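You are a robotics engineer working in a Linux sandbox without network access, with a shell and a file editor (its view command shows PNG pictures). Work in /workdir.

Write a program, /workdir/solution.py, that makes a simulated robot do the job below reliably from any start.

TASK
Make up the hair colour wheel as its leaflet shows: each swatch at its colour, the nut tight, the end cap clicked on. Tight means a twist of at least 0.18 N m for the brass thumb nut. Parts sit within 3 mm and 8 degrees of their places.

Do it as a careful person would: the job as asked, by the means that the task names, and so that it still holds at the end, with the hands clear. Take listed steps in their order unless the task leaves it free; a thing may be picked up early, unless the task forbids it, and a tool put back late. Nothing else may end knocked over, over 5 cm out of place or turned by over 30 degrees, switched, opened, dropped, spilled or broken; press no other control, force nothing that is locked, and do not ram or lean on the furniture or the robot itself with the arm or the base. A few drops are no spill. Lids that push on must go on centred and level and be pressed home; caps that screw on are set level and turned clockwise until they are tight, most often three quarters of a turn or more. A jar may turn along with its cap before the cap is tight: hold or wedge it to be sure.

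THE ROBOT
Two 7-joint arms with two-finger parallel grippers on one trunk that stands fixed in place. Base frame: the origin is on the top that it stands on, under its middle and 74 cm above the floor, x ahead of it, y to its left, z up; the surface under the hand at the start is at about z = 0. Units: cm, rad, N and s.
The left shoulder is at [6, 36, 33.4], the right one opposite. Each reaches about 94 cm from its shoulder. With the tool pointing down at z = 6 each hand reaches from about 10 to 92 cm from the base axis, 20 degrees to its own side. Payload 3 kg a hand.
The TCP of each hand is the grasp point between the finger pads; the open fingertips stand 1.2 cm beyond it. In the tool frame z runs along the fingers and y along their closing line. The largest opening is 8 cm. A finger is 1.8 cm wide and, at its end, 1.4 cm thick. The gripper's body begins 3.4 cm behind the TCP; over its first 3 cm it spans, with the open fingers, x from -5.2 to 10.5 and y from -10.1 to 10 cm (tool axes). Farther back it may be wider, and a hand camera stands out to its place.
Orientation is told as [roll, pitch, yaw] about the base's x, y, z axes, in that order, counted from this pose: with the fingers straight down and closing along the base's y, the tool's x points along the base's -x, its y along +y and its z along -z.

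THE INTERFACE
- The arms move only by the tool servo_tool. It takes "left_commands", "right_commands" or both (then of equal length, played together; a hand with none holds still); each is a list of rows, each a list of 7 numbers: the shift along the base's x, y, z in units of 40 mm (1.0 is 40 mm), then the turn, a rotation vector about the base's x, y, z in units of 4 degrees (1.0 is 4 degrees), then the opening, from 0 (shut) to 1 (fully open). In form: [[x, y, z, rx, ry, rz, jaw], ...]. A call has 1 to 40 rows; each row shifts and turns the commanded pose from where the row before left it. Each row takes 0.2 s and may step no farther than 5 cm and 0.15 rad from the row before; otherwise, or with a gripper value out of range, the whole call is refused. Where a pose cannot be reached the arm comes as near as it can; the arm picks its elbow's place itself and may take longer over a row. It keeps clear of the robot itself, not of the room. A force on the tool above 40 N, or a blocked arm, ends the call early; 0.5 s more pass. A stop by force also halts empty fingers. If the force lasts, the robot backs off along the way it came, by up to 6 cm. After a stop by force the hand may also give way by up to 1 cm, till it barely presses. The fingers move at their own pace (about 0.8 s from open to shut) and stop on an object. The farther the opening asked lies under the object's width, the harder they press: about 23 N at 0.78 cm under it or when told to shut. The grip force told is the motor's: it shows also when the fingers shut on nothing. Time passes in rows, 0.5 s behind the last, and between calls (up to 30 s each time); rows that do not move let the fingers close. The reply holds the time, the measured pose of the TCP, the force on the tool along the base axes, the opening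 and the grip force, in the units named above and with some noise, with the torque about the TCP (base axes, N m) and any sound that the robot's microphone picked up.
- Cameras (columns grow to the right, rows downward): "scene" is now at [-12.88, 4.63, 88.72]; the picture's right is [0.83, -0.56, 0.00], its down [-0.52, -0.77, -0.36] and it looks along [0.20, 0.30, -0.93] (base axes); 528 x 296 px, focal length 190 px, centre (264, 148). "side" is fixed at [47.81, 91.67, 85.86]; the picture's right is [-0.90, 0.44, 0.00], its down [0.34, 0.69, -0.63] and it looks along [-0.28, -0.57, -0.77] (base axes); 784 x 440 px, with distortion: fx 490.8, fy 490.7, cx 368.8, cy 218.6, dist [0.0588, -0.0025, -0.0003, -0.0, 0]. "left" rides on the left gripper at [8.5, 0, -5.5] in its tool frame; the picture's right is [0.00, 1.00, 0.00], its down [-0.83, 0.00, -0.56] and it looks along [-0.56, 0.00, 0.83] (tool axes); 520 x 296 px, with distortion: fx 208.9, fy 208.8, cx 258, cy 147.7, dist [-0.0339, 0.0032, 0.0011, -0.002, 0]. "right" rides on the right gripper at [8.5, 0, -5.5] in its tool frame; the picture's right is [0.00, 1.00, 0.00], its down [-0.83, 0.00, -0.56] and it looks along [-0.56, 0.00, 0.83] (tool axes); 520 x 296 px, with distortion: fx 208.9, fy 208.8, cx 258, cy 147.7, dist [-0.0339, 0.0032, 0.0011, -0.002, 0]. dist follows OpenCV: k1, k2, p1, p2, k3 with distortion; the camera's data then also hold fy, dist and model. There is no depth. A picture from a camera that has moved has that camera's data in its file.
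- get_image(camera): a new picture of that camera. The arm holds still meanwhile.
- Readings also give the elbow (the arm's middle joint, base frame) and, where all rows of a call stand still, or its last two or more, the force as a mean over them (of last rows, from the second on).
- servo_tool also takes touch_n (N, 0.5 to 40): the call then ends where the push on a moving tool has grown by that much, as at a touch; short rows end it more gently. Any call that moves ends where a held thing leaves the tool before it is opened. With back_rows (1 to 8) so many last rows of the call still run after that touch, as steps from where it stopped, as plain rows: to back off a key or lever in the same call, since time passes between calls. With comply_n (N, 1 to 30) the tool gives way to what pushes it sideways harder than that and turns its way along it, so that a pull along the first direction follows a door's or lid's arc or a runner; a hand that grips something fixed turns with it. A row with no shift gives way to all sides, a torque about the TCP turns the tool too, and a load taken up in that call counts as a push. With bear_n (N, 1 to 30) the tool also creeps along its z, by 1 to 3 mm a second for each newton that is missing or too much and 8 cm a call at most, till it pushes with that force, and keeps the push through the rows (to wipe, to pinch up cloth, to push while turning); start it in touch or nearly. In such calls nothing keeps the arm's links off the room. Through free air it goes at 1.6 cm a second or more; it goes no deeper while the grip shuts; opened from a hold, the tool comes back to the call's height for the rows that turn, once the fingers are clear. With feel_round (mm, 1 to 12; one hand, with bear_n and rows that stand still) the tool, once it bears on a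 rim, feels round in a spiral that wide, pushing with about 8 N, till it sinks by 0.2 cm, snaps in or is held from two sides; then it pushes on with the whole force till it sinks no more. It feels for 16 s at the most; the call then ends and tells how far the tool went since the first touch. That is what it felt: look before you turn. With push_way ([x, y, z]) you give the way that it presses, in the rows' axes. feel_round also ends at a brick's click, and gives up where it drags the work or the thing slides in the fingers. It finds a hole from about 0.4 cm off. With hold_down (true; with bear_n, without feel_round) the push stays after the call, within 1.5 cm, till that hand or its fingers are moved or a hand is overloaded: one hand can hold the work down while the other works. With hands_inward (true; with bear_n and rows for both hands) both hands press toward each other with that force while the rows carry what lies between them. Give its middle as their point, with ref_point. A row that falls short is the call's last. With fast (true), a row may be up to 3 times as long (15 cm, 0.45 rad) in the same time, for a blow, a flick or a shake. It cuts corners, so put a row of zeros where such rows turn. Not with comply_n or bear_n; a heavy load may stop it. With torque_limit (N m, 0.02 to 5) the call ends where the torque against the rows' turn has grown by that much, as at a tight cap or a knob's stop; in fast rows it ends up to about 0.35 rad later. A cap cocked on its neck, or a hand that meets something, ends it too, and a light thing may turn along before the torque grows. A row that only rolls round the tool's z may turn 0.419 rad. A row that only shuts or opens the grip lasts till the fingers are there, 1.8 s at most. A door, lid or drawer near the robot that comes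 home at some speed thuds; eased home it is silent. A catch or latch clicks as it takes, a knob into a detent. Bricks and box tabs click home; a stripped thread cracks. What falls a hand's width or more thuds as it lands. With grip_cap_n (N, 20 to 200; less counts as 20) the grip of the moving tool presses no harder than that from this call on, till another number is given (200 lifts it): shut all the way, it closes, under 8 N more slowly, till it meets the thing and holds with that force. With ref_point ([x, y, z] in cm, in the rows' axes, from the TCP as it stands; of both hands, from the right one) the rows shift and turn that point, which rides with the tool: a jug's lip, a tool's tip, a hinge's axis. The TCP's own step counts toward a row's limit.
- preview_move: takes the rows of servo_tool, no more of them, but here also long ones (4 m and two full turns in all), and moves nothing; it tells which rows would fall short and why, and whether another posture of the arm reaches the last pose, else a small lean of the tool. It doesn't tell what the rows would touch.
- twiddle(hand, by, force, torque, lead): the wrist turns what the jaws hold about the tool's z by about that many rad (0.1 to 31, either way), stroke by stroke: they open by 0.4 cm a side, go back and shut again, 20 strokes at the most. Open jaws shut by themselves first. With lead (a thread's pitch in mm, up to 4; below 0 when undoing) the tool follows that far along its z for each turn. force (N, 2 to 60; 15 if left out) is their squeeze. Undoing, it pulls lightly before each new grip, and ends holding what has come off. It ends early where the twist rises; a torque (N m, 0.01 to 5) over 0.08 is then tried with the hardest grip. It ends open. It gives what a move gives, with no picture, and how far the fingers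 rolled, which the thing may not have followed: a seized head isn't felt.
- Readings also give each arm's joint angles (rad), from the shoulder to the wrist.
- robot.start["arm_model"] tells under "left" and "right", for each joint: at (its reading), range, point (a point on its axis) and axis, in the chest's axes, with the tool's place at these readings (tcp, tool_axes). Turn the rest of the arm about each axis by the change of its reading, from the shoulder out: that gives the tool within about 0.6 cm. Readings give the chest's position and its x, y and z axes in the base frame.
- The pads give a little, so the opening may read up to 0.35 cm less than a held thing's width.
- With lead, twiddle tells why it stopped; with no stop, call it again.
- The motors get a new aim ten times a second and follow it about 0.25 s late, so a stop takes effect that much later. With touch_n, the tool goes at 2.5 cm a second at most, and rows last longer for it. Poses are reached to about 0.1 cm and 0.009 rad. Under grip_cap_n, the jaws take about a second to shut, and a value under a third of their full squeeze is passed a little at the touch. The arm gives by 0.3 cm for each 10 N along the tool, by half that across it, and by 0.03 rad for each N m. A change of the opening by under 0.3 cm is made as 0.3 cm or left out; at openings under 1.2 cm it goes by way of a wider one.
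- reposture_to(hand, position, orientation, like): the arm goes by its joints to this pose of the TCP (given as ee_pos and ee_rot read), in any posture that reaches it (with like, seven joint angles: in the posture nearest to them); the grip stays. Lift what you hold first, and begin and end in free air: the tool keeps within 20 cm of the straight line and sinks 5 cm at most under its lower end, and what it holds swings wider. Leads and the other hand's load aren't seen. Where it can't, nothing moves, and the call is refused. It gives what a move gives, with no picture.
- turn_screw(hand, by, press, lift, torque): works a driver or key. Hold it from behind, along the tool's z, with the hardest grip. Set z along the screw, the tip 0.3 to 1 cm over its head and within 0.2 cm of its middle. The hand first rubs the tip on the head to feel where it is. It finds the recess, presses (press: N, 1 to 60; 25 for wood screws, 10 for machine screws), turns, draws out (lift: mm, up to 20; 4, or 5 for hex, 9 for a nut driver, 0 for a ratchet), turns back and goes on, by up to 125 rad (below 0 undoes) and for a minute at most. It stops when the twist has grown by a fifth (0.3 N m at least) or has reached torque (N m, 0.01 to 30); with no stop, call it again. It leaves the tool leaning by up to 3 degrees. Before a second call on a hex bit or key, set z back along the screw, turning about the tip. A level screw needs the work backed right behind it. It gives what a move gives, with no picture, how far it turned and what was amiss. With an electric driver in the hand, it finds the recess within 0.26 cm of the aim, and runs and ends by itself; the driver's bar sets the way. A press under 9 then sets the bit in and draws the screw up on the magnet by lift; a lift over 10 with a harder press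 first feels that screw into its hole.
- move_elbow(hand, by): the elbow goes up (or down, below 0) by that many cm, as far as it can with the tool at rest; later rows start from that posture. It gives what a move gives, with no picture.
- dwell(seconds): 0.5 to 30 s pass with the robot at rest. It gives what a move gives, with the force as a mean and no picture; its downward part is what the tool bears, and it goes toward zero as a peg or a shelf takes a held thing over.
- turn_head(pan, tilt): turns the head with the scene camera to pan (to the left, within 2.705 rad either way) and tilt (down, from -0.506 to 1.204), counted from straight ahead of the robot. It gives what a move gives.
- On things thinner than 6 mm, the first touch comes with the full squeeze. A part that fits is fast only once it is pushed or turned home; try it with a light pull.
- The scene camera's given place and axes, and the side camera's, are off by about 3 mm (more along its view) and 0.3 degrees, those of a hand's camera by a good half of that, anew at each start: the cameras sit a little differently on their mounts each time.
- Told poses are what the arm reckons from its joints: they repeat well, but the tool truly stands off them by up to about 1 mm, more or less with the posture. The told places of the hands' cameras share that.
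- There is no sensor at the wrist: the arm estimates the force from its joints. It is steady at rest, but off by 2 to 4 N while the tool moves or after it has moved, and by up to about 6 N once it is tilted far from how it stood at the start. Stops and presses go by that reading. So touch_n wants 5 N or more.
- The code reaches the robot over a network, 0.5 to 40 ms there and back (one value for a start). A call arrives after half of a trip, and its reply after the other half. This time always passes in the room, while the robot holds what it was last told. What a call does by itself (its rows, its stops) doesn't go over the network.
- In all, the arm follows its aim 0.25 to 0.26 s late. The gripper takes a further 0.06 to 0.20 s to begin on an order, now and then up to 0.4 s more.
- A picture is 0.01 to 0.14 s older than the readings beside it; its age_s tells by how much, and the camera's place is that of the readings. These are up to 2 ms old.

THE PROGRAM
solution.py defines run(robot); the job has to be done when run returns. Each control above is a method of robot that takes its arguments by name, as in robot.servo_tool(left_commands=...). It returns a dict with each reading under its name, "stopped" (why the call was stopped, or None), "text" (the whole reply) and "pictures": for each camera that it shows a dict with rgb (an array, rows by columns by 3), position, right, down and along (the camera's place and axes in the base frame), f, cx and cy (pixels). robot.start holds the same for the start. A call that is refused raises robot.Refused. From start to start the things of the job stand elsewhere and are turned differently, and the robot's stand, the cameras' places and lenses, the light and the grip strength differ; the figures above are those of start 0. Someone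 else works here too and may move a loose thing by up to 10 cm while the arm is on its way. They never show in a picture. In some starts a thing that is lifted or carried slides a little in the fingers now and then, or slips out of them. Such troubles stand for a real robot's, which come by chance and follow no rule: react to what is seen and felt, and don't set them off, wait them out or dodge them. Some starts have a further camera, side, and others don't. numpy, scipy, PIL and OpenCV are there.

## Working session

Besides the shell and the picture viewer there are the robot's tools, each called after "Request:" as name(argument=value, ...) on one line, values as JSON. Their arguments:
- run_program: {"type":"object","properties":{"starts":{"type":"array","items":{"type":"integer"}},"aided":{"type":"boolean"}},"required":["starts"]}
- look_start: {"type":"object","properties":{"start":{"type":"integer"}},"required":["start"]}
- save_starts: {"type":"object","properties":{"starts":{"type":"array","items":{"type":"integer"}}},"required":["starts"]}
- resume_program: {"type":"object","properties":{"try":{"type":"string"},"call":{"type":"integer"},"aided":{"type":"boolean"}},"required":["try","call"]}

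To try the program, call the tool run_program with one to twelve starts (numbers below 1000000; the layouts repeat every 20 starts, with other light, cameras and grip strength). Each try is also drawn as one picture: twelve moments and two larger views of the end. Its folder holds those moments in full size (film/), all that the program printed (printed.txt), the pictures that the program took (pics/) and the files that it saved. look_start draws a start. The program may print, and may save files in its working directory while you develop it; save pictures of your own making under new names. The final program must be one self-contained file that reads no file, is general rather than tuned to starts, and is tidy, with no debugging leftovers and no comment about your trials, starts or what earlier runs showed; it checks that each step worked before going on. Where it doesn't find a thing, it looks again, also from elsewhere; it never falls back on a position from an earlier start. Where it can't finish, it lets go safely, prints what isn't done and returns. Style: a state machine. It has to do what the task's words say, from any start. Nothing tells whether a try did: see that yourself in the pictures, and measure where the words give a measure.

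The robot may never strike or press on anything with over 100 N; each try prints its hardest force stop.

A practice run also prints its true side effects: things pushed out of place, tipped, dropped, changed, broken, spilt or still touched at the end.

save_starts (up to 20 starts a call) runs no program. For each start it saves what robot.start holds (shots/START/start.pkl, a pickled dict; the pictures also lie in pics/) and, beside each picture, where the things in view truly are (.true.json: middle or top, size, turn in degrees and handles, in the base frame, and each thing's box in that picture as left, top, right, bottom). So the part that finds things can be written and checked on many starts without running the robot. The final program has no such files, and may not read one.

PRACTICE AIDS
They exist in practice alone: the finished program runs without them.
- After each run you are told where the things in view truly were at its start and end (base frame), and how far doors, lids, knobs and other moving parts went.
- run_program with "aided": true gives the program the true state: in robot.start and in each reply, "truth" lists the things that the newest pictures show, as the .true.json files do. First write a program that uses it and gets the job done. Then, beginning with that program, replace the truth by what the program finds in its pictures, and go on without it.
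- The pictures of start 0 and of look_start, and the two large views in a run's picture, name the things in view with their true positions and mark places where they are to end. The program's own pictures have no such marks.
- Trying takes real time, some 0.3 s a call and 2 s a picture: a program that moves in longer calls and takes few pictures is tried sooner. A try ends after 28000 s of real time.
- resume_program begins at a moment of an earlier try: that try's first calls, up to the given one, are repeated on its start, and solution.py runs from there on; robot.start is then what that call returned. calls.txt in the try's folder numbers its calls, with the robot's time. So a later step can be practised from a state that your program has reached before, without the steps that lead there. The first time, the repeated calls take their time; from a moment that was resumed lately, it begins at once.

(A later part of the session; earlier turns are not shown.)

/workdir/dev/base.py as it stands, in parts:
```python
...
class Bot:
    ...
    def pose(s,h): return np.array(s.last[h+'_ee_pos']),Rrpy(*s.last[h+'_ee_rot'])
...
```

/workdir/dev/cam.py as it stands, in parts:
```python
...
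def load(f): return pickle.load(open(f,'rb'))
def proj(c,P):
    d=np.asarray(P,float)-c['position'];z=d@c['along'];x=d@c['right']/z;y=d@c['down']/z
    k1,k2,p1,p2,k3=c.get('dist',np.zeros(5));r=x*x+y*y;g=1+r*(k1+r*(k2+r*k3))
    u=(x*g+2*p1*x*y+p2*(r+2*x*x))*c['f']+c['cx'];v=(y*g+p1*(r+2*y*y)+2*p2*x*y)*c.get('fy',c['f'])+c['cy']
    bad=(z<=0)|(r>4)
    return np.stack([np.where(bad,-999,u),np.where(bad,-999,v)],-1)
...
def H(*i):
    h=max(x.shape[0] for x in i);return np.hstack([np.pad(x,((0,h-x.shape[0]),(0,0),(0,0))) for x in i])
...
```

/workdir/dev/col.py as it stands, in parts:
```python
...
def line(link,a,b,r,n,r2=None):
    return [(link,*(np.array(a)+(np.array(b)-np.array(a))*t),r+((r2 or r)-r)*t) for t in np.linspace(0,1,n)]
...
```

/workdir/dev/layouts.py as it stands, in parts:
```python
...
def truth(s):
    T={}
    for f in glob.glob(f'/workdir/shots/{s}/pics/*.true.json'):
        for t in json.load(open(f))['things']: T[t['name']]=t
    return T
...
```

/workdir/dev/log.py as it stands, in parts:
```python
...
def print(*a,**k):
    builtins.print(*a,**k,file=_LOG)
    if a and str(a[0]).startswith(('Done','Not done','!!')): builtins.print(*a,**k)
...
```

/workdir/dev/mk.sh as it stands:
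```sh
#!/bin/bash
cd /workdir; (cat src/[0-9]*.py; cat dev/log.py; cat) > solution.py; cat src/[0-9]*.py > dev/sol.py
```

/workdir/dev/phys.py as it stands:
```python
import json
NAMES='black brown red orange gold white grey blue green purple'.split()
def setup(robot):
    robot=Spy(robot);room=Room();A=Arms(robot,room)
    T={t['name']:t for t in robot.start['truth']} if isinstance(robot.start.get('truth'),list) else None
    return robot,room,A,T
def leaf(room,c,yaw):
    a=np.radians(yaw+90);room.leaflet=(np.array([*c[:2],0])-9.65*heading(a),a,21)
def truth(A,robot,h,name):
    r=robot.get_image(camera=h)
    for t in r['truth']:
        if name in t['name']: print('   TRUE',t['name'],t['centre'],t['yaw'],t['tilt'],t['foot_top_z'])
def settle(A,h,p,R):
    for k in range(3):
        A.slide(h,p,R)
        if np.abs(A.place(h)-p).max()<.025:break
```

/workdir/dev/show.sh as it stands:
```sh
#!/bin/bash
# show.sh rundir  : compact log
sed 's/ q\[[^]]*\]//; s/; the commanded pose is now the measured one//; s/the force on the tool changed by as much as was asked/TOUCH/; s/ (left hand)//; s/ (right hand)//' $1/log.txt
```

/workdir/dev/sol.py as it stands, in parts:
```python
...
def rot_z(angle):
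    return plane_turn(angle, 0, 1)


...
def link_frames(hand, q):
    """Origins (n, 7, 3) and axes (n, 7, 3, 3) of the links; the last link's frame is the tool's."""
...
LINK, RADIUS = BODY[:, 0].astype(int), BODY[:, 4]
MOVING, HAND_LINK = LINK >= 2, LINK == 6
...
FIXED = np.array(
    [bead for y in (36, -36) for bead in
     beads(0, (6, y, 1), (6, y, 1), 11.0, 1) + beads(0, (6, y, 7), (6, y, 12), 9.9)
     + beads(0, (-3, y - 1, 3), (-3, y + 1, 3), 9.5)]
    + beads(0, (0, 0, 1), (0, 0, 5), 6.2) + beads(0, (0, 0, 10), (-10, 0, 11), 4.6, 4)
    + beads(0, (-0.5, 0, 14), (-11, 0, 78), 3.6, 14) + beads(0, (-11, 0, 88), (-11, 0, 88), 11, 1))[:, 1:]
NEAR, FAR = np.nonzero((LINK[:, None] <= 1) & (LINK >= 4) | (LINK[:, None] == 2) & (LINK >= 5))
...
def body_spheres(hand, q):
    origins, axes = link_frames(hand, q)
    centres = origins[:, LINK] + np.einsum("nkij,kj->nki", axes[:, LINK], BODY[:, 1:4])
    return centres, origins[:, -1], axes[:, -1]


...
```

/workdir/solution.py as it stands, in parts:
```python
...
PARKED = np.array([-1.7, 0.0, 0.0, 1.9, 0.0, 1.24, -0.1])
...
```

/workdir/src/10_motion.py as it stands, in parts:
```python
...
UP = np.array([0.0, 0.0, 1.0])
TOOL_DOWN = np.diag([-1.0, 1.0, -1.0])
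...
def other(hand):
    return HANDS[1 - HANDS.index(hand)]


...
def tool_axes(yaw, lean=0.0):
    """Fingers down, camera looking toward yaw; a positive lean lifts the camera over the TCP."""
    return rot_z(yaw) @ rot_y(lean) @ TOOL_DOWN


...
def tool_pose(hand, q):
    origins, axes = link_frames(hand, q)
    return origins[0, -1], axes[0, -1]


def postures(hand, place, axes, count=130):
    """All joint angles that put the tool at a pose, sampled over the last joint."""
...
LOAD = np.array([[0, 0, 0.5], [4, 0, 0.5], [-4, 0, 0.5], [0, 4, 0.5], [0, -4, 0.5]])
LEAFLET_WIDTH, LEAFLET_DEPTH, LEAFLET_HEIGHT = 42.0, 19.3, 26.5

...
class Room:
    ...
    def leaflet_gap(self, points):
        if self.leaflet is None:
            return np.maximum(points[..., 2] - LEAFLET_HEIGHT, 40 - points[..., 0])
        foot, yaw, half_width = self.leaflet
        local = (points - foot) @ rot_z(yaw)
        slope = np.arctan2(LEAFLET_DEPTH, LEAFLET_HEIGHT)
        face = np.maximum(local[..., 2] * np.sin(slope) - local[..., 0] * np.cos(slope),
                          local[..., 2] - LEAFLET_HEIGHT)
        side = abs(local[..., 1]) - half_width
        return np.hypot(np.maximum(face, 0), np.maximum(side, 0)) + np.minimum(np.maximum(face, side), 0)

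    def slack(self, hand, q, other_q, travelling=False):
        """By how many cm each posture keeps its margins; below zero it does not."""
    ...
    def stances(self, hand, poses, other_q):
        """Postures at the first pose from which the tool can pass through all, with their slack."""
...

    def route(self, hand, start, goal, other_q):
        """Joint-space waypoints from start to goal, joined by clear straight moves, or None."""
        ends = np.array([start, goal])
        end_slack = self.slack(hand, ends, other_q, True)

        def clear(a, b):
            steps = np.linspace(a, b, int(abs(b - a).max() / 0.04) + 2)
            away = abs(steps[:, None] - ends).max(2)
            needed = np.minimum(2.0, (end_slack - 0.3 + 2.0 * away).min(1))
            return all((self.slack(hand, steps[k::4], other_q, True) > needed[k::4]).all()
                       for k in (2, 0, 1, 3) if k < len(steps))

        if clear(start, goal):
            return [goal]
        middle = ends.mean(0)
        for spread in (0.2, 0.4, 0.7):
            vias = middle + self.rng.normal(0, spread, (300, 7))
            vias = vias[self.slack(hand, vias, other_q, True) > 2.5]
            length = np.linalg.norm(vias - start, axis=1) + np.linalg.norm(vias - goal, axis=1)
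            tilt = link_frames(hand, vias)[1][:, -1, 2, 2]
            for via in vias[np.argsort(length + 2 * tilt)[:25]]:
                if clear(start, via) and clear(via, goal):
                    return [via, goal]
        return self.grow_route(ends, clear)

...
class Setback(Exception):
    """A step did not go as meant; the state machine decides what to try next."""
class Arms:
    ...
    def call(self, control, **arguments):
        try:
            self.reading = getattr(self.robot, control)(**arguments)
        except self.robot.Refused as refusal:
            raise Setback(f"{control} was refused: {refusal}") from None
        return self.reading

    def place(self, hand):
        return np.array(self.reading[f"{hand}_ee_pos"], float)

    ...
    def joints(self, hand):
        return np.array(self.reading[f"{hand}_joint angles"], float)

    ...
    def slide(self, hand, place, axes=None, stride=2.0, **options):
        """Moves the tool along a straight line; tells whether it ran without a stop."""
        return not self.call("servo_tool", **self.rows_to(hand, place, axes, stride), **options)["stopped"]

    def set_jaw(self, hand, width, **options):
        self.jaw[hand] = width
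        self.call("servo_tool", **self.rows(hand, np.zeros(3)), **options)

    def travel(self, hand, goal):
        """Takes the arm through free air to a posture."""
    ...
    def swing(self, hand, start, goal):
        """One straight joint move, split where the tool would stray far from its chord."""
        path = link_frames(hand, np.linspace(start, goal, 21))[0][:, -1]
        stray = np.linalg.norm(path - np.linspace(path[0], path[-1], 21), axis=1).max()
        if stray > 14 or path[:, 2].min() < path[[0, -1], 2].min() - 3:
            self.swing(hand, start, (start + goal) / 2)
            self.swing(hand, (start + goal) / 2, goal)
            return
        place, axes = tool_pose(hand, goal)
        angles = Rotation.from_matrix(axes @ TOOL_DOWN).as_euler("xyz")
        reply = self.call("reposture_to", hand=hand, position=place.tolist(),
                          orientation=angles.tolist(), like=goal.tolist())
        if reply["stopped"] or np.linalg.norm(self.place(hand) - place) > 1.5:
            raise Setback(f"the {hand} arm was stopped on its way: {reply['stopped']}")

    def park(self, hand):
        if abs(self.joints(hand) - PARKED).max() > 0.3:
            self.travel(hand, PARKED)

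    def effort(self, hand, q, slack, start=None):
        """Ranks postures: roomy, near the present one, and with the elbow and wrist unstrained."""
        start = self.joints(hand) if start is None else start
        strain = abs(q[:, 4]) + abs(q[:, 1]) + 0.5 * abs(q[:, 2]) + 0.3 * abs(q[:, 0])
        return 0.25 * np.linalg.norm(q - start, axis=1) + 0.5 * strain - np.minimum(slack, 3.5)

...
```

```bash
cd /workdir/dev; cat > t.py <<'E'
from sol import *
h='left'
for q,ok in (([-1.14,0.66,1.47,2.84,-1.29,0.69,-0.93],0),([-1.11,0.45,1.48,2.86,-1.12,0.51,-1.03],0),([-1.1,0.33,1.5,2.88,-0.97,0.4,-1.12],0),([-1.11,0.24,1.54,2.9,-0.83,0.34,-1.22],1),([-1.13,0.18,1.6,2.91,-0.69,0.3,-1.32],1),([-1.4,0.8,1.9,2.9,-1.0,0.9,-1.1],1),([-0.72,-0.2,1.57,2.91,0.72,0.3,-2.29],1)):
    q=np.array(q);C,t,R=body_spheres(h,q);C=C[0]
    g=np.linalg.norm(C[NEAR]-C[FAR],axis=1)-RADIUS[NEAR]-RADIUS[FAR];k=g.argmin()
    G=cdist(C[MOVING],FIXED[:,:3])-FIXED[:,3]-RADIUS[MOVING][:,None];i,j=np.unravel_index(G.argmin(),G.shape)
    o=link_frames(h,q)[0][0]
    D=cdist(C,C)-RADIUS[:,None]-RADIUS
    M=[[D[LINK==a][:,LINK==b].min().round(1) for b in range(a+2,7)] for a in range(5)]
    print(ok,'fixed',G.min().round(1),LINK[MOVING][i],j,'elbow',o[2].round(0),'wrist',o[4].round(0),np.array(M[0]),np.array(M[1]),np.array(M[2]),np.array(M[3]),np.array(M[4]))
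E
python3 t.py
```

```text
0 fixed 12.6 6 2 elbow [22. 51. 58.] wrist [31. 25. 30.] [ 9.  14.8 11.3  8.9 14. ] [ 5.2  9.6 19.2 23.1] [ 7.5 25.  33.9] [16.4 26.8] [1.6]
0 fixed 12.6 6 2 elbow [20. 45. 62.] wrist [30. 25. 30.] [ 9.  14.5 11.   8.2 14. ] [ 5.2  9.4 18.6 23.2] [ 7.5 24.7 34.1] [16.4 26.2] [1.6]
0 fixed 12.7 6 2 elbow [18. 42. 63.] wrist [30. 25. 30.] [ 9.  14.2 10.6  7.6 14. ] [ 5.2  9.1 17.9 23.3] [ 7.5 24.4 34.1] [16.4 25.7] [1.6]
1 fixed 12.6 6 2 elbow [17. 39. 64.] wrist [29. 25. 30.] [ 9.  13.9  9.9  6.9 14. ] [ 5.2  8.8 17.3 23.2] [ 7.5 24.2 34. ] [16.4 25.4] [1.6]
1 fixed 12.9 6 2 elbow [16. 37. 65.] wrist [28. 24. 30.] [ 9.  13.8  9.4  6.6 14.2] [ 5.2  8.7 17.  23.4] [ 7.5 24.  34.1] [16.4 25.2] [1.6]
1 fixed 13.4 6 2 elbow [17. 55. 57.] wrist [28. 24. 37.] [ 9.  14.2 10.4  7.5 10.8] [ 5.2  8.8 17.1 19.1] [ 7.5 24.2 31.9] [16.4 27.2] [1.6]
1 fixed 12.8 4 2 elbow [ 7. 26. 64.] wrist [23. 18. 30.] [ 9.  13.8  2.7  6.6 14.3] [ 5.2  8.1 17.  23.3] [ 7.5 24.  34. ] [16.4 25.2] [1.6]
```

```bash
cd /workdir/dev; cat > t.py <<'E'
from sol import *
from cam import *
from layouts import truth
ims=[]
for s,cam in ((0,'side'),(8,'side'),(3,'side'),(10,'side'),(16,'side'),(5,'side')):
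    d=load(f'../shots/{s}/start.pkl')
    if cam not in d['pictures']: continue
    c=d['pictures'][cam];L=truth(s)['wheel leaflet'];a=np.radians(L['yaw']+90);o=np.array([*L['centre'][:2],0])
    im=cv2.resize(c['rgb'][:,:,::-1],None,fx=2,fy=2,interpolation=cv2.INTER_CUBIC)
    P=lambda x,y,z:tuple((proj(c,o+rot_z(a)@[x,y,z])*2+.5).round().astype(int))
    for y in(-21,21):
        cv2.line(im,P(-9.65,y,0),P(9.65,y,26.5),(0,0,255));cv2.line(im,P(-9.65,y,0),P(9.65,y,0),(0,255,0));cv2.line(im,P(9.65,y,0),P(9.65,y,26.5),(0,255,0))
    u,v=P(0,0,10);u=np.clip(u,300,im.shape[1]-300);v=np.clip(v,250,im.shape[0]-250);ims.append(im[v-250:v+250,u-300:u+300]);print(s)
cv2.imwrite('a.png',H(*ims[:3]))
E
python3 t.py
```

```text
0
8
3
10
16
5
```

View /workdir/dev/a.png

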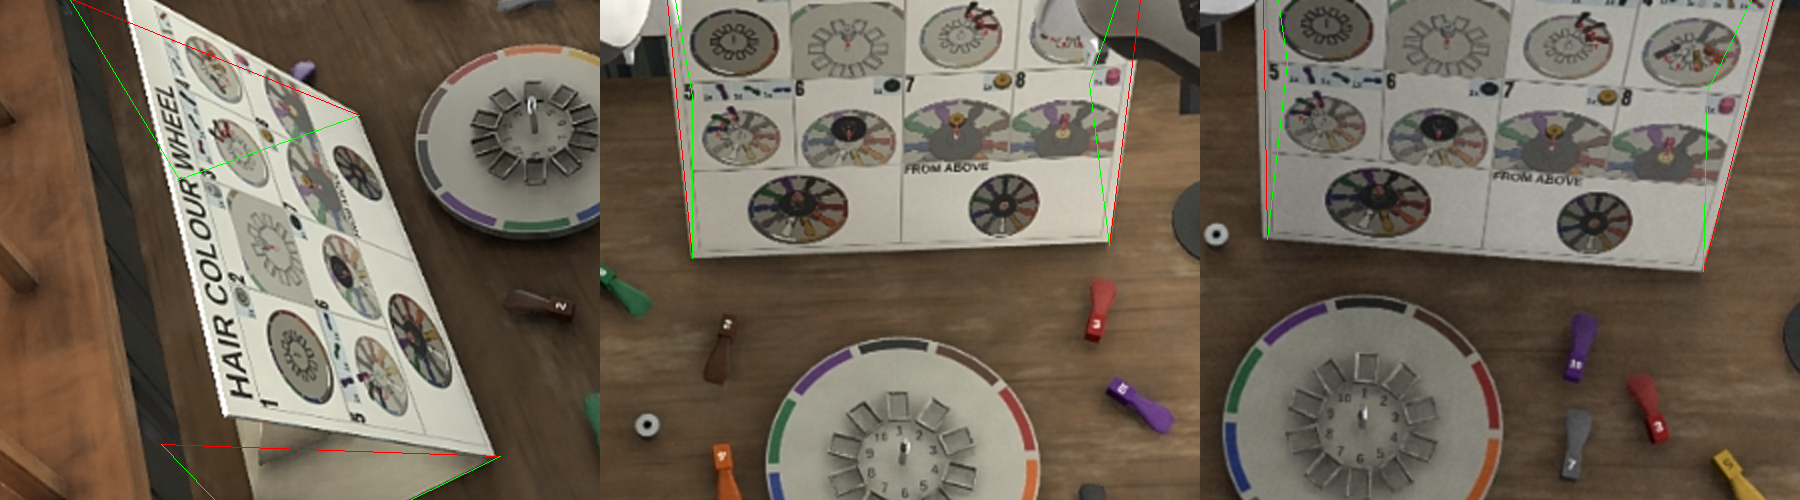

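```bash
cd /workdir/dev; cat > t.py <<'E'
from sol import *
from cam import *
from layouts import truth
d=load(f'../shots/0/start.pkl');c=d['pictures']['side'];L=truth(0)['wheel leaflet'];a=np.radians(L['yaw']+90);o=np.array([*L['centre'][:2],0])
P=lambda x,y,z:(proj(c,o+rot_z(a)@[x,y,z])*2+.5)
u,v=P(0,0,10).round();u=np.clip(u,300,784*2-300);v=np.clip(v,250,880-250)
for x in np.arange(-2,10,1.): print(x+9.65,(P(x,21,26.5)-[u-300,v-250]).round(0))
for s in range(20):
    d=load(f'../shots/{s}/start.pkl');print(s,truth(s).get('wheel leaflet',{}).get('size'),list(d['pictures']))
E
python3 t.py
```

```text
7.65 [353. 361.]
8.65 [337. 367.]
9.65 [322. 374.]
10.65 [306. 381.]
11.65 [290. 388.]
12.65 [274. 395.]
13.65 [257. 402.]
14.65 [241. 409.]
15.65 [224. 417.]
16.65 [207. 424.]
17.65 [190. 431.]
18.65 [172. 439.]
0 [42.0, 19.3, 26.5] ['scene', 'right', 'left', 'side']
1 [42.0, 19.3, 26.5] ['scene', 'right', 'left', 'side']
2 None ['scene', 'right', 'left', 'side']
3 [42.0, 19.3, 26.5] ['scene', 'right', 'left', 'side']
4 [42.0, 19.3, 26.5] ['scene', 'right', 'left', 'side']
5 [42.0, 19.3, 26.5] ['scene', 'right', 'left', 'side']
6 [42.0, 19.3, 26.5] ['scene', 'right', 'left', 'side']
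7 [42.0, 19.3, 26.5] ['scene', 'right', 'left', 'side']
8 [42.0, 19.3, 26.5] ['scene', 'right', 'left', 'side']
9 [42.0, 19.3, 26.5] ['scene', 'right', 'left', 'side']
10 [42.0, 19.3, 26.5] ['scene', 'right', 'left', 'side']
11 [42.0, 19.3, 26.5] ['scene', 'right', 'left', 'side']
12 [42.0, 19.3, 26.5] ['scene', 'right', 'left', 'side']
13 [42.0, 19.3, 26.5] ['scene', 'right', 'left', 'side']
14 [42.0, 19.3, 26.5] ['scene', 'right', 'left', 'side']
15 [42.0, 19.3, 26.5] ['scene', 'right', 'left', 'side']
16 [42.0, 19.3, 26.5] ['scene', 'right', 'left', 'side']
17 [42.0, 19.3, 26.5] ['scene', 'right', 'left', 'side']
18 [42.0, 19.3, 26.5] ['scene', 'right', 'left', 'side']
19 [42.0, 19.3, 26.5] ['scene', 'right', 'left', 'side']
```

```bash
cd /workdir; python3 - <<'E'
s=open('src/10_motion.py').read()
s=s.replace("LEAFLET_WIDTH, LEAFLET_DEPTH, LEAFLET_HEIGHT = 42.0, 19.3, 26.5","LEAFLET_WIDTH, LEAFLET_HEIGHT, LEAFLET_LEAN = 42.0, 26.5, np.radians(30)")
s=s.replace("""        slope = np.arctan2(LEAFLET_DEPTH, LEAFLET_HEIGHT)
        face = np.maximum(local[..., 2] * np.sin(slope) - local[..., 0] * np.cos(slope),
""","""        face = np.maximum(local[..., 2] * np.sin(LEAFLET_LEAN) - local[..., 0] * np.cos(LEAFLET_LEAN),
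""")
old=s[s.index("        place, axes = tool_pose(hand, goal)\n        angles"):s.index("    def park(")]
new='''        place, axes = tool_pose(hand, goal)
        angles = Rotation.from_matrix(axes @ TOOL_DOWN).as_euler("xyz")
        for like in self.room.variants(hand, start, goal, self.joints(other(hand))):
            try:
                reply = self.call("reposture_to", hand=hand, position=place.tolist(),
                                  orientation=angles.tolist(), like=like.tolist())
            except Setback:
                continue
            if reply["stopped"] or np.linalg.norm(self.place(hand) - place) > 1.5:
                raise Setback(f"the {hand} arm was stopped on its way: {reply['stopped']}")
            return
        raise Setback(f"the {hand} arm found no way")

'''
s=s.replace(old,new)
s=s.replace('''    def route(self, hand''','''    def variants(self, hand, start, goal, other_q):
        """The goal, then ever more different clear postures with the same tool pose."""
        yield goal
        needed = min(1.5, self.slack(hand, np.linspace(start, goal, 12), other_q).min()) - 0.5
        q = postures(hand, *tool_pose(hand, goal))
        tried = [goal]
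        for like in q[np.argsort(np.linalg.norm(q - goal, axis=1))[:24]]:
            if (0.15 < np.linalg.norm(like - tried, axis=1).min() < 1.0
                    and self.slack(hand, np.linspace(start, like, 12), other_q).min() > needed):
                tried.append(like)
                yield like

    def route(self, hand''')
open('src/10_motion.py','w').write(s)
E
cat > dev/exp1.py <<'E'
def run(robot):
    robot,room,A,T=setup(robot)
    W=T['colour wheel base'];c=np.array([*W['centre'][:2],0]);room.post=c;L=T['wheel leaflet'];leaf(room,L['centre'],L['yaw'])
    A.park('right');A.park('left')
    def go_any(h,p,up):
        best=None
        for yaw in np.radians(np.arange(-180,180,20)):
            R=tool_axes(yaw);q,s=room.stances(h,[(p+up*UP,R),(p,R)],A.joints(other(h)))
            if len(q):
                e=A.effort(h,q,s);k=np.argmin(e)
                if best is None or e[k]<best[0]: best=(e[k],q[k],R)
        A.travel(h,best[1]);return best[2]
    def pick(h,name,z,w):
        p=np.array([*T[name]['centre'][:2],z]);R=go_any(h,p,7);A.set_jaw(h,w);robot.get_image(camera=h);A.slide(h,p,R,touch_n=8);A.set_jaw(h,0);robot.get_image(camera=h);A.slide(h,p+9*UP,R)
    h='left'
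    pick(h,'spacer sleeve',1.9,4.5);R=go_any(h,c+4*UP,8);A.slide(h,c+8*UP,R);A.slide(h,c+3.5*UP,R,touch_n=6);A.set_jaw(h,3.5);A.slide(h,c+13*UP,R);truth(A,robot,h,'sleeve');A.park(h)
    h='right'
    pick(h,'clamp disc',1.75,5.5);R=go_any(h,c+5*UP,8);robot.get_image(camera=h);A.slide(h,c+9.5*UP,R);robot.get_image(camera=h);A.slide(h,c+4.7*UP,R,touch_n=6,stride=.5);A.set_jaw(h,4.5);A.slide(h,c+13*UP,R);truth(A,robot,h,'disc')
    pick(h,'brass thumb nut',1.4,5);R=go_any(h,c+6*UP,7);robot.get_image(camera=h);A.slide(h,c+9.2*UP,R);robot.get_image(camera=h);A.slide(h,c+6*UP,R,touch_n=6,stride=.2);truth(A,robot,h,'nut')
    for k in range(3):
        r=A.call('twiddle',hand=h,by=6.0,force=15,torque=0.25,lead=1.25);truth(A,robot,h,'nut');truth(A,robot,h,'base')
E
cat dev/phys.py dev/exp1.py | dev/mk.sh; python3 -c "import ast;ast.parse(open('/workdir/solution.py').read())"
```

```text
(no output)
```

Request:
run_program(starts=[8], aided=true)

```text
start 8: the program crashed; ended at 82 s after 65 calls; force stops 1, the hardest at 40 N; side effects: wheel nut is still touched; picture: runs/016_start8/film.png
truly, at the start (base frame, cm): colour wheel base middle [27.0, -7.5, 3.6], turned -89.0 degrees; black hair swatch middle [21.2, -24.8, 0.8], turned -97.0 degrees; brown hair swatch middle [39.7, 9.3, 0.8], turned 74.0 degrees; red hair swatch middle [42.5, -27.9, 0.8], turned -108.0 degrees; orange hair swatch middle [26.0, 9.1, 0.8], turned 97.0 degrees; gold hair swatch middle [23.9, -37.5, 0.8], turned -125.0 degrees; white hair swatch middle [31.1, 29.9, 0.8], turned -34.0 degrees; grey hair swatch middle [2.4, -14.0, 0.8], turned 47.0 degrees; blue hair swatch middle [17.0, 18.3, 0.8], turned -118.0 degrees; green hair swatch middle [46.6, 19.4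, 0.8], turned 139.0 degrees; purple hair swatch middle [32.1, -30.6, 0.8], turned 141.0 degrees; spacer sleeve middle [31.7, 16.3, 0.8], turned -106.0 degrees; clamp disc middle [51.9, -41.4, 0.8], turned -118.0 degrees; brass thumb nut middle [31.1, -40.9, 0.7], turned -157.0 degrees; pink end cap middle [21.2, 32.4, 0.9], turned 60.0 degrees; wheel leaflet middle [59.5, -8.7, 13.3], turned -90.0 degrees
truly, at the end (base frame, cm): colour wheel base middle [27.0, -7.5, 3.6], turned -89.0 degrees; black hair swatch middle [21.2, -24.8, 0.8], turned -97.0 degrees; brown hair swatch middle [39.7, 9.3, 0.8], turned 74.0 degrees; red hair swatch middle [42.5, -27.9, 0.8], turned -108.0 degrees; orange hair swatch middle [26.0, 9.1, 0.8], turned 97.0 degrees; gold hair swatch middle [23.9, -37.5, 0.8], turned -125.0 degrees; white hair swatch middle [31.1, 29.9, 0.8], turned -34.0 degrees; grey hair swatch middle [2.4, -14.0, 0.8], turned 47.0 degrees; blue hair swatch middle [17.0, 18.3, 0.8], turned -118.0 degrees; green hair swatch middle [46.6, 19.4, 0.8], turned 139.0 degrees; purple hair swatch middle [32.1, -30.6, 0.8], turned 141.0 degrees; spacer sleeve middle [27.0, -7.5, 2.4], turned -108.0 degrees; clamp disc middle [27.1, -7.5, 4.0], turned -59.0 degrees; brass thumb nut middle [31.1, -40.8, 9.5], turned -152.0 degrees; pink end cap middle [21.2, 32.4, 0.9], turned 60.0 degrees; scrap tin middle [32.0, -69.5, 1.2], turned -90.0 degrees
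Traceback (most recent call last):
  File "solution.py", line 478, in run
    pick(h,'brass thumb nut',1.4,5);R=go_any(h,c+6*UP,7);robot.get_image(camera=h);A.slide(h,c+9.2*UP,R);robot.get_image(camera=h);A.slide(h,c+6*UP,R,touch_n=6,stride=.2);truth(A,robot,h,'nut')
                                      ~~~~~~^^^^^^^^^^^^
  File "solution.py", line 471, in go_any
    A.travel(h,best[1]);return best[2]
    ~~~~~~~~^^^^^^^^^^^
  File "solution.py", line 375, in travel
    self.swing(hand, start, waypoint)
    ~~~~~~~~~~^^^^^^^^^^^^^^^^^^^^^^^
  File "solution.py", line 397, in swing
    raise Setback(f"the {hand} arm found no way")
<run_path>.Setback: the right arm found no way
```

```bash
cd /workdir; dev/show.sh runs/016* | tail -n +5 | cut -c1-420
```

```text
  #5 t15.4 repos l  p[40.64,66.8,14.46] r[0.031,0.332,-0.328] F[1.5,-1.9,0.4] T[0.19,0.21,0.14] g8.0 dq 0.06 
  #6 reposture_to REFUSED it found no way there; nothing moved {'position': [31.7, 16.3, 8.9], 'orientation': [0.0, -0.0, -2.44], 'like': [-1.1, 0.32, 1.5, 2.88, -0.96, 0.4, -1.13]}
  #7 reposture_to REFUSED it found no way there; nothing moved {'position': [31.7, 16.3, 8.9], 'orientation': [0.0, -0.0, -2.44], 'like': [-1.11, 0.25, 1.53, 2.9, -0.84, 0.34, -1.21]}
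  #8 reposture_to REFUSED it found no way there; nothing moved {'position': [31.7, 16.3, 8.9], 'orientation': [0.0, -0.0, -2.44], 'like': [-1.11, 0.44, 1.48, 2.86, -1.11, 0.5, -1.03]}
  #9 t18.2 repos l  p[31.64,16.34,8.89] r[0.004,-0.002,-2.442] F[1.2,-0.3,-0.5] T[-0.15,0.29,0.07] g8.0 dq 0.07 
  #10 t19.4 servo l  p[31.63,16.33,8.88] r[0.004,0.0,-2.444] F[1.4,-0.3,-0.3] T[-0.1,0.31,0.03] g4.48 
  #11 pic left 
  #12 t22.7 servo l {'touch_n': 8} p[31.73,16.29,1.95] r[-0.005,0.002,-2.442] F[-0.7,-1.5,1.3] T[0.03,0.09,0.22] g4.48 
  #13 t23.8 servo l  p[31.72,16.31,1.94] r[-0.005,0.003,-2.442] F[-0.6,-1.5,1.3] T[0.03,0.09,0.23] g2.08 
  #14 pic left 
  #15 t25.6 servo l  p[31.78,16.31,10.86] r[-0.003,-0.003,-2.443] F[1.3,-0.3,-0.2] T[0.0,0.26,-0.11] g2.08 
  #16 t27.9 repos l  p[39.49,7.73,12.92] r[-0.071,-0.009,-2.171] F[-0.8,-1.5,-0.5] T[-0.04,0.1,0.16] g2.08 dq 0.02 
  #17 t30.6 repos l  p[26.96,-7.47,12.01] r[-0.004,-0.004,-2.44] F[1.3,-0.3,1.0] T[-0.01,0.42,0.03] g2.08 dq 0.03 
  #18 t32.5 servo l  p[27.0,-7.58,7.97] r[0.005,0.002,-2.449] F[1.4,-1.1,0.6] T[0.03,0.28,-0.01] g2.08 
  #19 t35.0 servo l {'touch_n': 6} p[27.0,-7.47,3.85] r[0.005,0.002,-2.44] F[2.0,0.2,2.7] T[-0.02,0.29,0.08] g2.08 stops so far: 1,the hardest at 40 N | stopped in row 3: the force on the tool passed its limit at 40 N (the readings are from after the stop)
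  #20 t35.9 servo l  p[27.0,-7.46,3.85] r[0.005,0.002,-2.44] F[2.0,0.0,1.7] T[-0.01,0.29,0.08] g3.48 stops so far: 1,the hardest at 40 N
  #21 t37.4 servo l  p[27.02,-7.47,12.96] r[0.005,0.001,-2.439] F[1.3,-1.0,-1.0] T[0.02,0.34,0.04] g3.48 stops so far: 1,the hardest at 40 N
  #22 pic left 
   TRUE spacer sleeve [27.0, -7.5, 2.4] -108.0 0 [1.6, 3.2]
  #23 t40.6 repos l  p[55.55,44.3,24.45] r[-0.059,0.0,-0.408] F[2.0,-1.5,-0.5] T[0.11,0.23,-0.01] g3.48 dq 0.20 stops so far: 1,the hardest at 40 N
  #24 t42.9 repos l  p[38.12,79.27,31.83] r[-0.037,0.004,0.588] F[0.2,-1.4,0.9] T[0.13,0.07,0.03] g3.48 dq 0.52 stops so far: 1,the hardest at 40 N
  #25 t46.3 repos l  p[-1.23,91.63,39.68] r[-0.002,-0.005,1.597] F[1.8,-0.8,0.5] T[0.08,0.27,-0.01] g3.48 dq 0.84 stops so far: 1,the hardest at 40 N
  #26 t49.0 repos r  p[39.19,-78.96,22.61] r[-0.016,0.004,-0.625] F[1.1,-0.5,-0.5] T[0.01,0.05,-0.05] g8.0 dq 0.01 stops so far: 1,the hardest at 40 N
  #27 t51.5 repos r  p[51.91,-41.45,8.76] r[0.002,0.005,0.347] F[-0.4,0.6,0.6] T[-0.14,0.0,-0.07] g8.0 dq 0.01 stops so far: 1,the hardest at 40 N
  #28 t53.1 servo r  p[51.9,-41.46,8.76] r[0.002,-0.004,0.347] F[-0.3,0.7,1.2] T[-0.19,-0.09,-0.1] g5.52 stops so far: 1,the hardest at 40 N
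  #29 pic right 
  #30 t56.5 servo r {'touch_n': 8} p[51.92,-41.33,1.74] r[0.002,0.003,0.348] F[1.7,0.9,0.7] T[-0.18,0.12,-0.09] g5.52 stops so far: 1,the hardest at 40 N
  #31 t57.6 servo r  p[51.92,-41.31,1.74] r[-0.006,0.005,0.353] F[1.1,1.3,0.3] T[-0.16,0.04,-0.11] g3.32 stops so far: 1,the hardest at 40 N
  #32 pic right 
  #33 t59.1 servo r  p[51.9,-41.38,10.77] r[0.002,0.0,0.345] F[0.5,-0.7,-0.9] T[0.05,0.09,-0.01] g3.32 stops so far: 1,the hardest at 40 N
  #34 t61.2 repos r  p[33.79,-21.34,12.08] r[0.082,0.113,0.981] F[0.6,-1.2,-0.3] T[0.04,0.07,-0.03] g3.32 dq 0.00 stops so far: 1,the hardest at 40 N
  #35 t62.6 repos r  p[27.01,-7.42,13.01] r[0.003,0.0,1.396] F[0.1,-0.3,-0.5] T[0.06,-0.04,-0.04] g3.32 dq 0.03 stops so far: 1,the hardest at 40 N
  #36 pic right 
  #37 t63.5 servo r  p[26.93,-7.64,9.47] r[-0.003,-0.002,1.395] F[-0.5,-0.8,1.2] T[0.12,-0.04,-0.17] g3.32 stops so far: 1,the hardest at 40 N
  #38 pic right 
  #39 t66.3 servo r {'touch_n': 6} p[27.07,-7.48,4.97] r[-0.003,-0.002,1.395] F[-0.7,-1.4,1.8] T[0.17,-0.07,0.01] g3.32 stops so far: 1,the hardest at 40 N | stopped in row 10: TOUCH; the commanded pose now lies on the row's line,as far along as the tool got
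  #40 t67.3 servo r  p[27.08,-7.48,4.96] r[0.003,0.002,1.395] F[-0.6,-1.4,1.0] T[0.12,-0.18,0.01] g4.52 stops so far: 1,the hardest at 40 N
  #41 t68.8 servo r  p[26.96,-7.51,13.02] r[0.003,0.0,1.395] F[-0.7,0.3,-0.7] T[-0.12,-0.1,-0.07] g4.52 stops so far: 1,the hardest at 40 N
  #42 pic right 
   TRUE clamp disc [27.1, -7.5, 4.0] -59.0 0 [3.2, 4.8]
  #43 t71.7 repos r  p[39.84,-24.97,10.51] r[-0.274,0.03,1.817] F[-0.3,1.7,-0.8] T[-0.11,-0.1,-0.08] g4.52 dq 0.18 stops so far: 1,the hardest at 40 N
  #44 t73.8 repos r  p[31.08,-40.87,8.46] r[-0.003,-0.002,2.445] F[1.0,0.2,0.7] T[-0.12,0.16,-0.1] g4.52 dq 0.01 stops so far: 1,the hardest at 40 N
  #45 t74.8 servo r  p[31.06,-40.87,8.34] r[-0.003,-0.002,2.445] F[0.9,0.1,1.0] T[-0.03,0.13,-0.03] g5.04 stops so far: 1,the hardest at 40 N
  #46 pic right 
  #47 t78.1 servo r {'touch_n': 8} p[31.08,-40.93,1.5] r[0.0,-0.002,2.445] F[1.1,-0.9,0.4] T[0.08,0.11,-0.1] g5.04 stops so far: 1,the hardest at 40 N
  #48 t79.7 servo r  p[31.08,-40.96,1.5] r[0.003,0.003,2.445] F[1.4,-0.8,0.9] T[0.03,0.1,-0.09] g2.56 stops so far: 1,the hardest at 40 N
  #49 pic right 
  #50 t81.2 servo r  p[31.14,-40.83,10.33] r[0.002,-0.002,2.442] F[0.5,0.9,-1.1] T[-0.06,0.03,-0.06] g2.56 stops so far: 1,the hardest at 40 N
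  #51 reposture_to REFUSED it found no way there; nothing moved {'position': [45.32, -18.55, 12.28], 'orientation': [-0.31, 0.14, 1.74], 'like': [0.78, 0.07, -0.45, 2.69, -1.0, 0.18, -0.44]}
  #52 reposture_to REFUSED it found no way there; nothing moved {'position': [45.32, -18.55, 12.28], 'orientation': [-0.31, 0.14, 1.74], 'like': [1.14, 0.09, -0.79, 2.71, -0.93, 0.15, -0.5]}
  #53 reposture_to REFUSED it found no way there; nothing moved {'position': [45.32, -18.55, 12.28], 'orientation': [-0.31, 0.14, 1.74], 'like': [0.42, 0.07, -0.09, 2.69, -1.05, 0.2, -0.41]}
  #54 reposture_to REFUSED it found no way there; nothing moved {'position': [45.32, -18.55, 12.28], 'orientation': [-0.31, 0.14, 1.74], 'like': [1.31, 0.11, -0.96, 2.71, -0.87, 0.13, -0.54]}
  #55 reposture_to REFUSED it found no way there; nothing moved {'position': [45.32, -18.55, 12.28], 'orientation': [-0.31, 0.14, 1.74], 'like': [1.42, 0.12, -1.06, 2.72, -0.81, 0.12, -0.59]}
  #56 reposture_to REFUSED it found no way there; nothing moved {'position': [45.32, -18.55, 12.28], 'orientation': [-0.31, 0.14, 1.74], 'like': [1.55, 0.15, -1.17, 2.74, -0.69, 0.09, -0.67]}
  #57 reposture_to REFUSED it found no way there; nothing moved {'position': [45.32, -18.55, 12.28], 'orientation': [-0.31, 0.14, 1.74], 'like': [-0.11, 0.08, 0.44, 2.68, -1.12, 0.23, -0.36]}
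  #58 reposture_to REFUSED it found no way there; nothing moved {'position': [45.32, -18.55, 12.28], 'orientation': [-0.31, 0.14, 1.74], 'like': [1.63, 0.17, -1.23, 2.75, -0.57, 0.08, -0.76]}
  #59 reposture_to REFUSED it found no way there; nothing moved {'position': [45.32, -18.55, 12.28], 'orientation': [-0.31, 0.14, 1.74], 'like': [1.69, 0.19, -1.26, 2.76, -0.45, 0.06, -0.85]}
  #60 reposture_to REFUSED it found no way there; nothing moved {'position': [45.32, -18.55, 12.28], 'orientation': [-0.31, 0.14, 1.74], 'like': [1.73, 0.21, -1.28, 2.77, -0.33, 0.06, -0.94]}
  #61 reposture_to REFUSED it found no way there; nothing moved {'position': [45.32, -18.55, 12.28], 'orientation': [-0.31, 0.14, 1.74], 'like': [1.76, 0.23, -1.28, 2.78, -0.22, 0.05, -1.03]}
  #62 reposture_to REFUSED it found no way there; nothing moved {'position': [45.32, -18.55, 12.28], 'orientation': [-0.31, 0.14, 1.74], 'like': [1.78, 0.24, -1.28, 2.78, -0.1, 0.05, -1.12]}
  #63 reposture_to REFUSED it found no way there; nothing moved {'position': [45.32, -18.55, 12.28], 'orientation': [-0.31, 0.14, 1.74], 'like': [1.8, 0.25, -1.27, 2.78, 0.02, 0.05, -1.21]}
  #64 reposture_to REFUSED it found no way there; nothing moved {'position': [45.32, -18.55, 12.28], 'orientation': [-0.31, 0.14, 1.74], 'like': [-0.53, 0.11, 0.85, 2.67, -1.19, 0.28, -0.32]}
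  #65 reposture_to REFUSED it found no way there; nothing moved {'position': [45.32, -18.55, 12.28], 'orientation': [-0.31, 0.14, 1.74], 'like': [1.82, 0.27, -1.25, 2.78, 0.14, 0.05, -1.3]}
```

```bash
cd /workdir; grep '#50 ' runs/016*/log.txt; (cat dev/phys.py; cat <<'E'
def run(robot):
    robot,room,A,T=setup(robot)
    leaf(room,[59.5,-8.7],-90)
    h='right'
    def rep(q,like=True,dp=0):
        p,R=tool_pose(h,q);p=p+dp
        try: A.call('reposture_to',hand=h,position=p.tolist(),orientation=Rotation.from_matrix(R@TOOL_DOWN).as_euler('xyz').tolist(),**({'like':list(q)} if like else {}));return True
        except Setback: return False
    q0=A.joints(h);q=np.array([0.78, 0.07, -0.45, 2.69, -1.0, 0.18, -0.44])
    print('slack',room.slack(h,np.linspace(q0,q,10),PARKED,True).round(1))
    print('path',link_frames(h,np.linspace(q0,q,6))[0][:,-1].round(1).tolist())
    print('in steps')
    for s in np.linspace(q0,q,7)[1:]: rep(s)
    print('back');rep(q0)
    for dp in ([0,0,0],[0,0,3],[-3,0,0],[-6,0,0],[0,-5,0],[0,0,-3]):
        for like in (1,0):
            print('dp',dp,like)
            if rep(q,like,np.array(dp)): rep(q0)
E
) | dev/mk.sh; python3 -c "import ast;ast.parse(open('/workdir/solution.py').read())"
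```

```text
  #50 t81.2 servo r  p[31.14,-40.83,10.33] r[0.002,-0.002,2.442] F[0.5,0.9,-1.1] T[-0.06,0.03,-0.06] g2.56 q[0.9,0.3,-1.3,2.7,-2.4,-0.5,-0.3] stops so far: 1,the hardest at 40 N
```

Request:
resume_program(try="016_start8", call=50)

```text
refused: call: 1 to 47 in that try
```

```bash
cd /workdir; cat runs/017*/log.txt | sed 's/ F\[[^]]*\] T\[[^]]*\] g[0-9.]*//; s/stops so far.*//' | sed "s/it found no way.*//"
```

```text
cat: 'runs/017*/log.txt': No such file or directory
```

Request:
resume_program(try="016_start8", call=47)

```text
start 8: the program ran to its end; ended at 98 s after 31 calls; force stops 1, the hardest at 40 N; side effects: wheel nut is still touched; picture: runs/017_start8/film.png
truly, at the start (base frame, cm): colour wheel base middle [27.0, -7.5, 3.6], turned -89.0 degrees; black hair swatch middle [21.2, -24.8, 0.8], turned -97.0 degrees; brown hair swatch middle [39.7, 9.3, 0.8], turned 74.0 degrees; red hair swatch middle [42.5, -27.9, 0.8], turned -108.0 degrees; orange hair swatch middle [26.0, 9.1, 0.8], turned 97.0 degrees; gold hair swatch middle [23.9, -37.5, 0.8], turned -125.0 degrees; white hair swatch middle [31.1, 29.9, 0.8], turned -34.0 degrees; grey hair swatch middle [2.4, -14.0, 0.8], turned 47.0 degrees; blue hair swatch middle [17.0, 18.3, 0.8], turned -118.0 degrees; green hair swatch middle [46.6, 19.4, 0.8], turned 139.0 degrees; purple hair swatch middle [32.1, -30.6, 0.8], turned 141.0 degrees; spacer sleeve middle [31.7, 16.3, 0.8], turned -106.0 degrees; clamp disc middle [51.9, -41.4, 0.8], turned -118.0 degrees; brass thumb nut middle [31.1, -40.9, 0.7], turned -157.0 degrees; pink end cap middle [21.2, 32.4, 0.9], turned 60.0 degrees; wheel leaflet middle [59.5, -8.7, 13.3], turned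 -90.0 degrees
truly, at the end (base frame, cm): colour wheel base middle [27.0, -7.5, 3.6], turned -89.0 degrees; black hair swatch middle [21.2, -24.8, 0.8], turned -97.0 degrees; brown hair swatch middle [39.7, 9.3, 0.8], turned 74.0 degrees; red hair swatch middle [42.5, -27.9, 0.8], turned -108.0 degrees; orange hair swatch middle [26.0, 9.1, 0.8], turned 97.0 degrees; gold hair swatch middle [23.9, -37.5, 0.8], turned -125.0 degrees; white hair swatch middle [31.1, 29.9, 0.8], turned -34.0 degrees; grey hair swatch middle [2.4, -14.0, 0.8], turned 47.0 degrees; blue hair swatch middle [17.0, 18.3, 0.8], turned -118.0 degrees; green hair swatch middle [46.6, 19.4, 0.8], turned 139.0 degrees; purple hair swatch middle [32.1, -30.6, 0.8], turned 141.0 degrees; spacer sleeve middle [27.0, -7.4, 2.4], turned -119.0 degrees; clamp disc middle [27.1, -7.5, 4.0], turned -58.0 degrees; brass thumb nut middle [46.0, -18.6, 8.9], turned 167.0 degrees; pink end cap middle [21.2, 32.4, 0.9], turned 60.0 degrees; wheel leaflet middle [59.5, -8.7, 13.3], turned -90.0 degrees
```

```bash
cd /workdir; tail -3 runs/016*/calls.txt; cat runs/017*/log.txt | sed 's/ F\[[^]]*\] T\[[^]]*\] g[0-9.]*//; s/stops so far.*//' | sed "s/it found no way.*//"
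```

```text
45 79.7 s servo_tool
46 79.7 s get_image
47 81.2 s servo_tool
slack [2.9 4.7 4.3 4.1 4.2 4.5 5.  4.9 4.9 5.4]
path [[31.1, -40.9, 10.4], [36.7, -35.7, 9.4], [41.2, -30.9, 9.5], [44.3, -26.4, 10.3], [45.8, -22.3, 11.4], [45.7, -18.6, 12.6]]
in steps
  #1 t82.1 repos r  p[35.86,-36.62,9.47] r[-0.094,0.078,2.344] q[0.9,0.3,-1.1,2.7,-2.2,-0.3,-0.3] dq 0.03 
  #2 t83.2 repos r  p[39.85,-32.47,9.32] r[-0.184,0.133,2.232] q[0.8,0.2,-1.0,2.7,-2.0,-0.2,-0.3] dq 0.06 
  #3 t84.3 repos r  p[42.94,-28.53,9.79] r[-0.259,0.162,2.101] q[0.8,0.2,-0.8,2.7,-1.7,-0.1,-0.4] dq 0.06 
  #4 t85.3 repos r  p[44.98,-24.95,10.69] r[-0.306,0.171,1.974] q[0.8,0.1,-0.8,2.7,-1.5,-0.0,-0.4] dq 0.03 
  #5 t86.3 repos r  p[45.93,-21.64,11.64] r[-0.33,0.155,1.846] q[0.9,0.1,-0.7,2.7,-1.2,0.1,-0.4] dq 0.08 
  #6 t87.3 repos r  p[45.76,-18.62,12.61] r[-0.314,0.133,1.73] q[0.9,0.1,-0.6,2.7,-1.0,0.2,-0.5] dq 0.13 
back
  #7 reposture_to REFUSED 
dp [0, 0, 0] 1
  #8 t88.1 repos r  p[45.76,-18.63,12.6] r[-0.314,0.133,1.73] q[0.9,0.1,-0.6,2.7,-1.0,0.2,-0.5] dq 0.13 
  #9 reposture_to REFUSED 
dp [0, 0, 0] 0
  #10 t88.9 repos r  p[45.76,-18.63,12.6] r[-0.314,0.133,1.73] q[0.9,0.1,-0.6,2.7,-1.0,0.2,-0.5] 
  #11 reposture_to REFUSED 
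dp [0, 0, 3] 1
  #12 t89.9 repos r  p[45.69,-18.56,15.63] r[-0.312,0.132,1.721] q[0.9,-0.0,-0.6,2.7,-0.9,0.3,-0.6] dq 0.13 
  #13 reposture_to REFUSED 
dp [0, 0, 3] 0
  #14 t90.7 repos r  p[45.7,-18.57,15.61] r[-0.314,0.132,1.721] q[0.9,-0.0,-0.6,2.7,-0.9,0.3,-0.6] 
  #15 reposture_to REFUSED 
dp [-3, 0, 0] 1
  #16 t91.7 repos r  p[42.67,-18.63,12.6] r[-0.312,0.131,1.728] q[0.9,0.0,-0.5,2.8,-1.1,0.2,-0.3] dq 0.10 
  #17 reposture_to REFUSED 
dp [-3, 0, 0] 0
  #18 t92.5 repos r  p[42.7,-18.63,12.62] r[-0.312,0.131,1.728] q[0.9,0.0,-0.5,2.8,-1.1,0.2,-0.3] 
  #19 reposture_to REFUSED 
dp [-6, 0, 0] 1
  #20 t93.7 repos r  p[39.75,-18.61,12.64] r[-0.312,0.131,1.728] q[0.6,-0.1,-0.2,2.8,-1.2,0.2,-0.3] dq 0.20 
  #21 reposture_to REFUSED 
dp [-6, 0, 0] 0
  #22 t94.4 repos r  p[39.75,-18.59,12.63] r[-0.312,0.131,1.728] q[0.6,-0.1,-0.3,2.8,-1.2,0.2,-0.3] 
  #23 reposture_to REFUSED 
dp [0, -5, 0] 1
  #24 t95.7 repos r  p[45.72,-23.61,12.62] r[-0.312,0.131,1.728] q[0.5,0.0,-0.3,2.7,-1.1,0.1,-0.5] dq 0.26 
  #25 reposture_to REFUSED 
dp [0, -5, 0] 0
  #26 t96.5 repos r  p[45.73,-23.62,12.6] r[-0.312,0.131,1.728] q[0.5,0.0,-0.3,2.7,-1.1,0.1,-0.5] 
  #27 reposture_to REFUSED 
dp [0, 0, -3] 1
  #28 t97.7 repos r  p[45.68,-18.55,9.59] r[-0.312,0.129,1.726] q[0.8,0.2,-0.5,2.6,-1.1,0.1,-0.3] dq 0.16 
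  #29 reposture_to REFUSED 
dp [0, 0, -3] 0
  #30 t98.5 repos r  p[45.67,-18.58,9.59] r[-0.312,0.129,1.726] q[0.8,0.2,-0.5,2.6,-1.1,0.1,-0.3] 
  #31 reposture_to REFUSED 
```

```bash
cd /workdir/dev; cat > t.py <<'E'
from sol import *
from cam import *
d=load('../shots/8/start.pkl')
for k,c in d['pictures'].items(): print(k,c['position'])
print(d['text'][:1500]); print({k:v for k,v in d['arm_model']['right'].items()})
E
python3 t.py | cut -c1-1500; ls ../runs/016*/film | head -20
```

```text
scene [18.57 71.08 77.73]
right [ 39.84 -26.28  38.63]
left [47.58 20.02 30.43]
side [ -9.91   0.48 109.19]
t: 0.0
left_ee_pos: [56.1, 20.03, 25.09]
left_ee_rot: [0.0, -0.002, 0.0]
left_force: [0.0, 0.0, 0.0]
left_ft_torque: [0.0, 0.0, 0.0]
left_finger_gap: 8.0
left_gripper_force: 0.1
left_joint angles: [0.227, 0.035, 0.082, 2.25, -0.005, 0.855, 0.312]
left_elbow: [14.91, 33.21, 64.71]
right_ee_pos: [48.24, -26.3, 33.13]
right_ee_rot: [0.0, 0.002, 0.0]
right_force: [0.0, 0.0, 0.0]
right_ft_torque: [0.0, 0.0, 0.0]
right_finger_gap: 8.0
right_gripper_force: 0.1
right_joint angles: [0.093, -0.344, 0.124, 2.436, 0.049, 1.049, 0.185]
right_elbow: [2.99, -35.28, 65.91]
chest position: [0.02, 0.0, 33.4]
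chest axes: [[1.0, 0.0, 0.0], [0.0, 1.0, 0.0], [0.0, 0.0, 1.0]]
{'at': [0.09285, -0.344, 0.12479, 2.43631, 0.04817, 1.04947, 0.1857], 'range': [[-2.86234, 2.86234], [-1.72788, 1.72788], [-2.86234, 2.86234], [0.10472, 3.03687], [-2.86234, 2.86234], [-0.57596, 3.12414], [-3.64774, 2.07694]], 'point': [[6.0, -36.0, 0.0], [6.0, -36.0, 0.0], [-4.61, -36.99, 29.75], [2.97, -35.25, 32.51], [39.63, -27.94, 20.45], [39.63, -27.94, 20.45], [48.25, -26.32, 9.73]], 'axis': [[0.0, 0.0, 1.0], [-0.0928, 0.9957, 0.0], [-0.3357, -0.0313, 0.9414], [-0.2087, 0.9771, -0.042], [0.8511, 0.1603, -0.4999], [-0.1852, 0.9827, -0.0002], [-0.0021, -0.0006, -1.0]], 'slides': [False, False, False, False, False, False, False], 'tcp': [48.23, -26.32, -0.27], 'tool_axes': [[-1.0, -0.0006, 0.0021], [-0.0006, 1.0, -0.0006], [-0.0021, -0.0006, -1.0]]}
00_0s.png
01_5s.png
02_18s.png
03_24s.png
04_31s.png
05_36s.png
06_49s.png
07_56s.png
08_63s.png
09_69s.png
10_80s.png
11_82s.png
```

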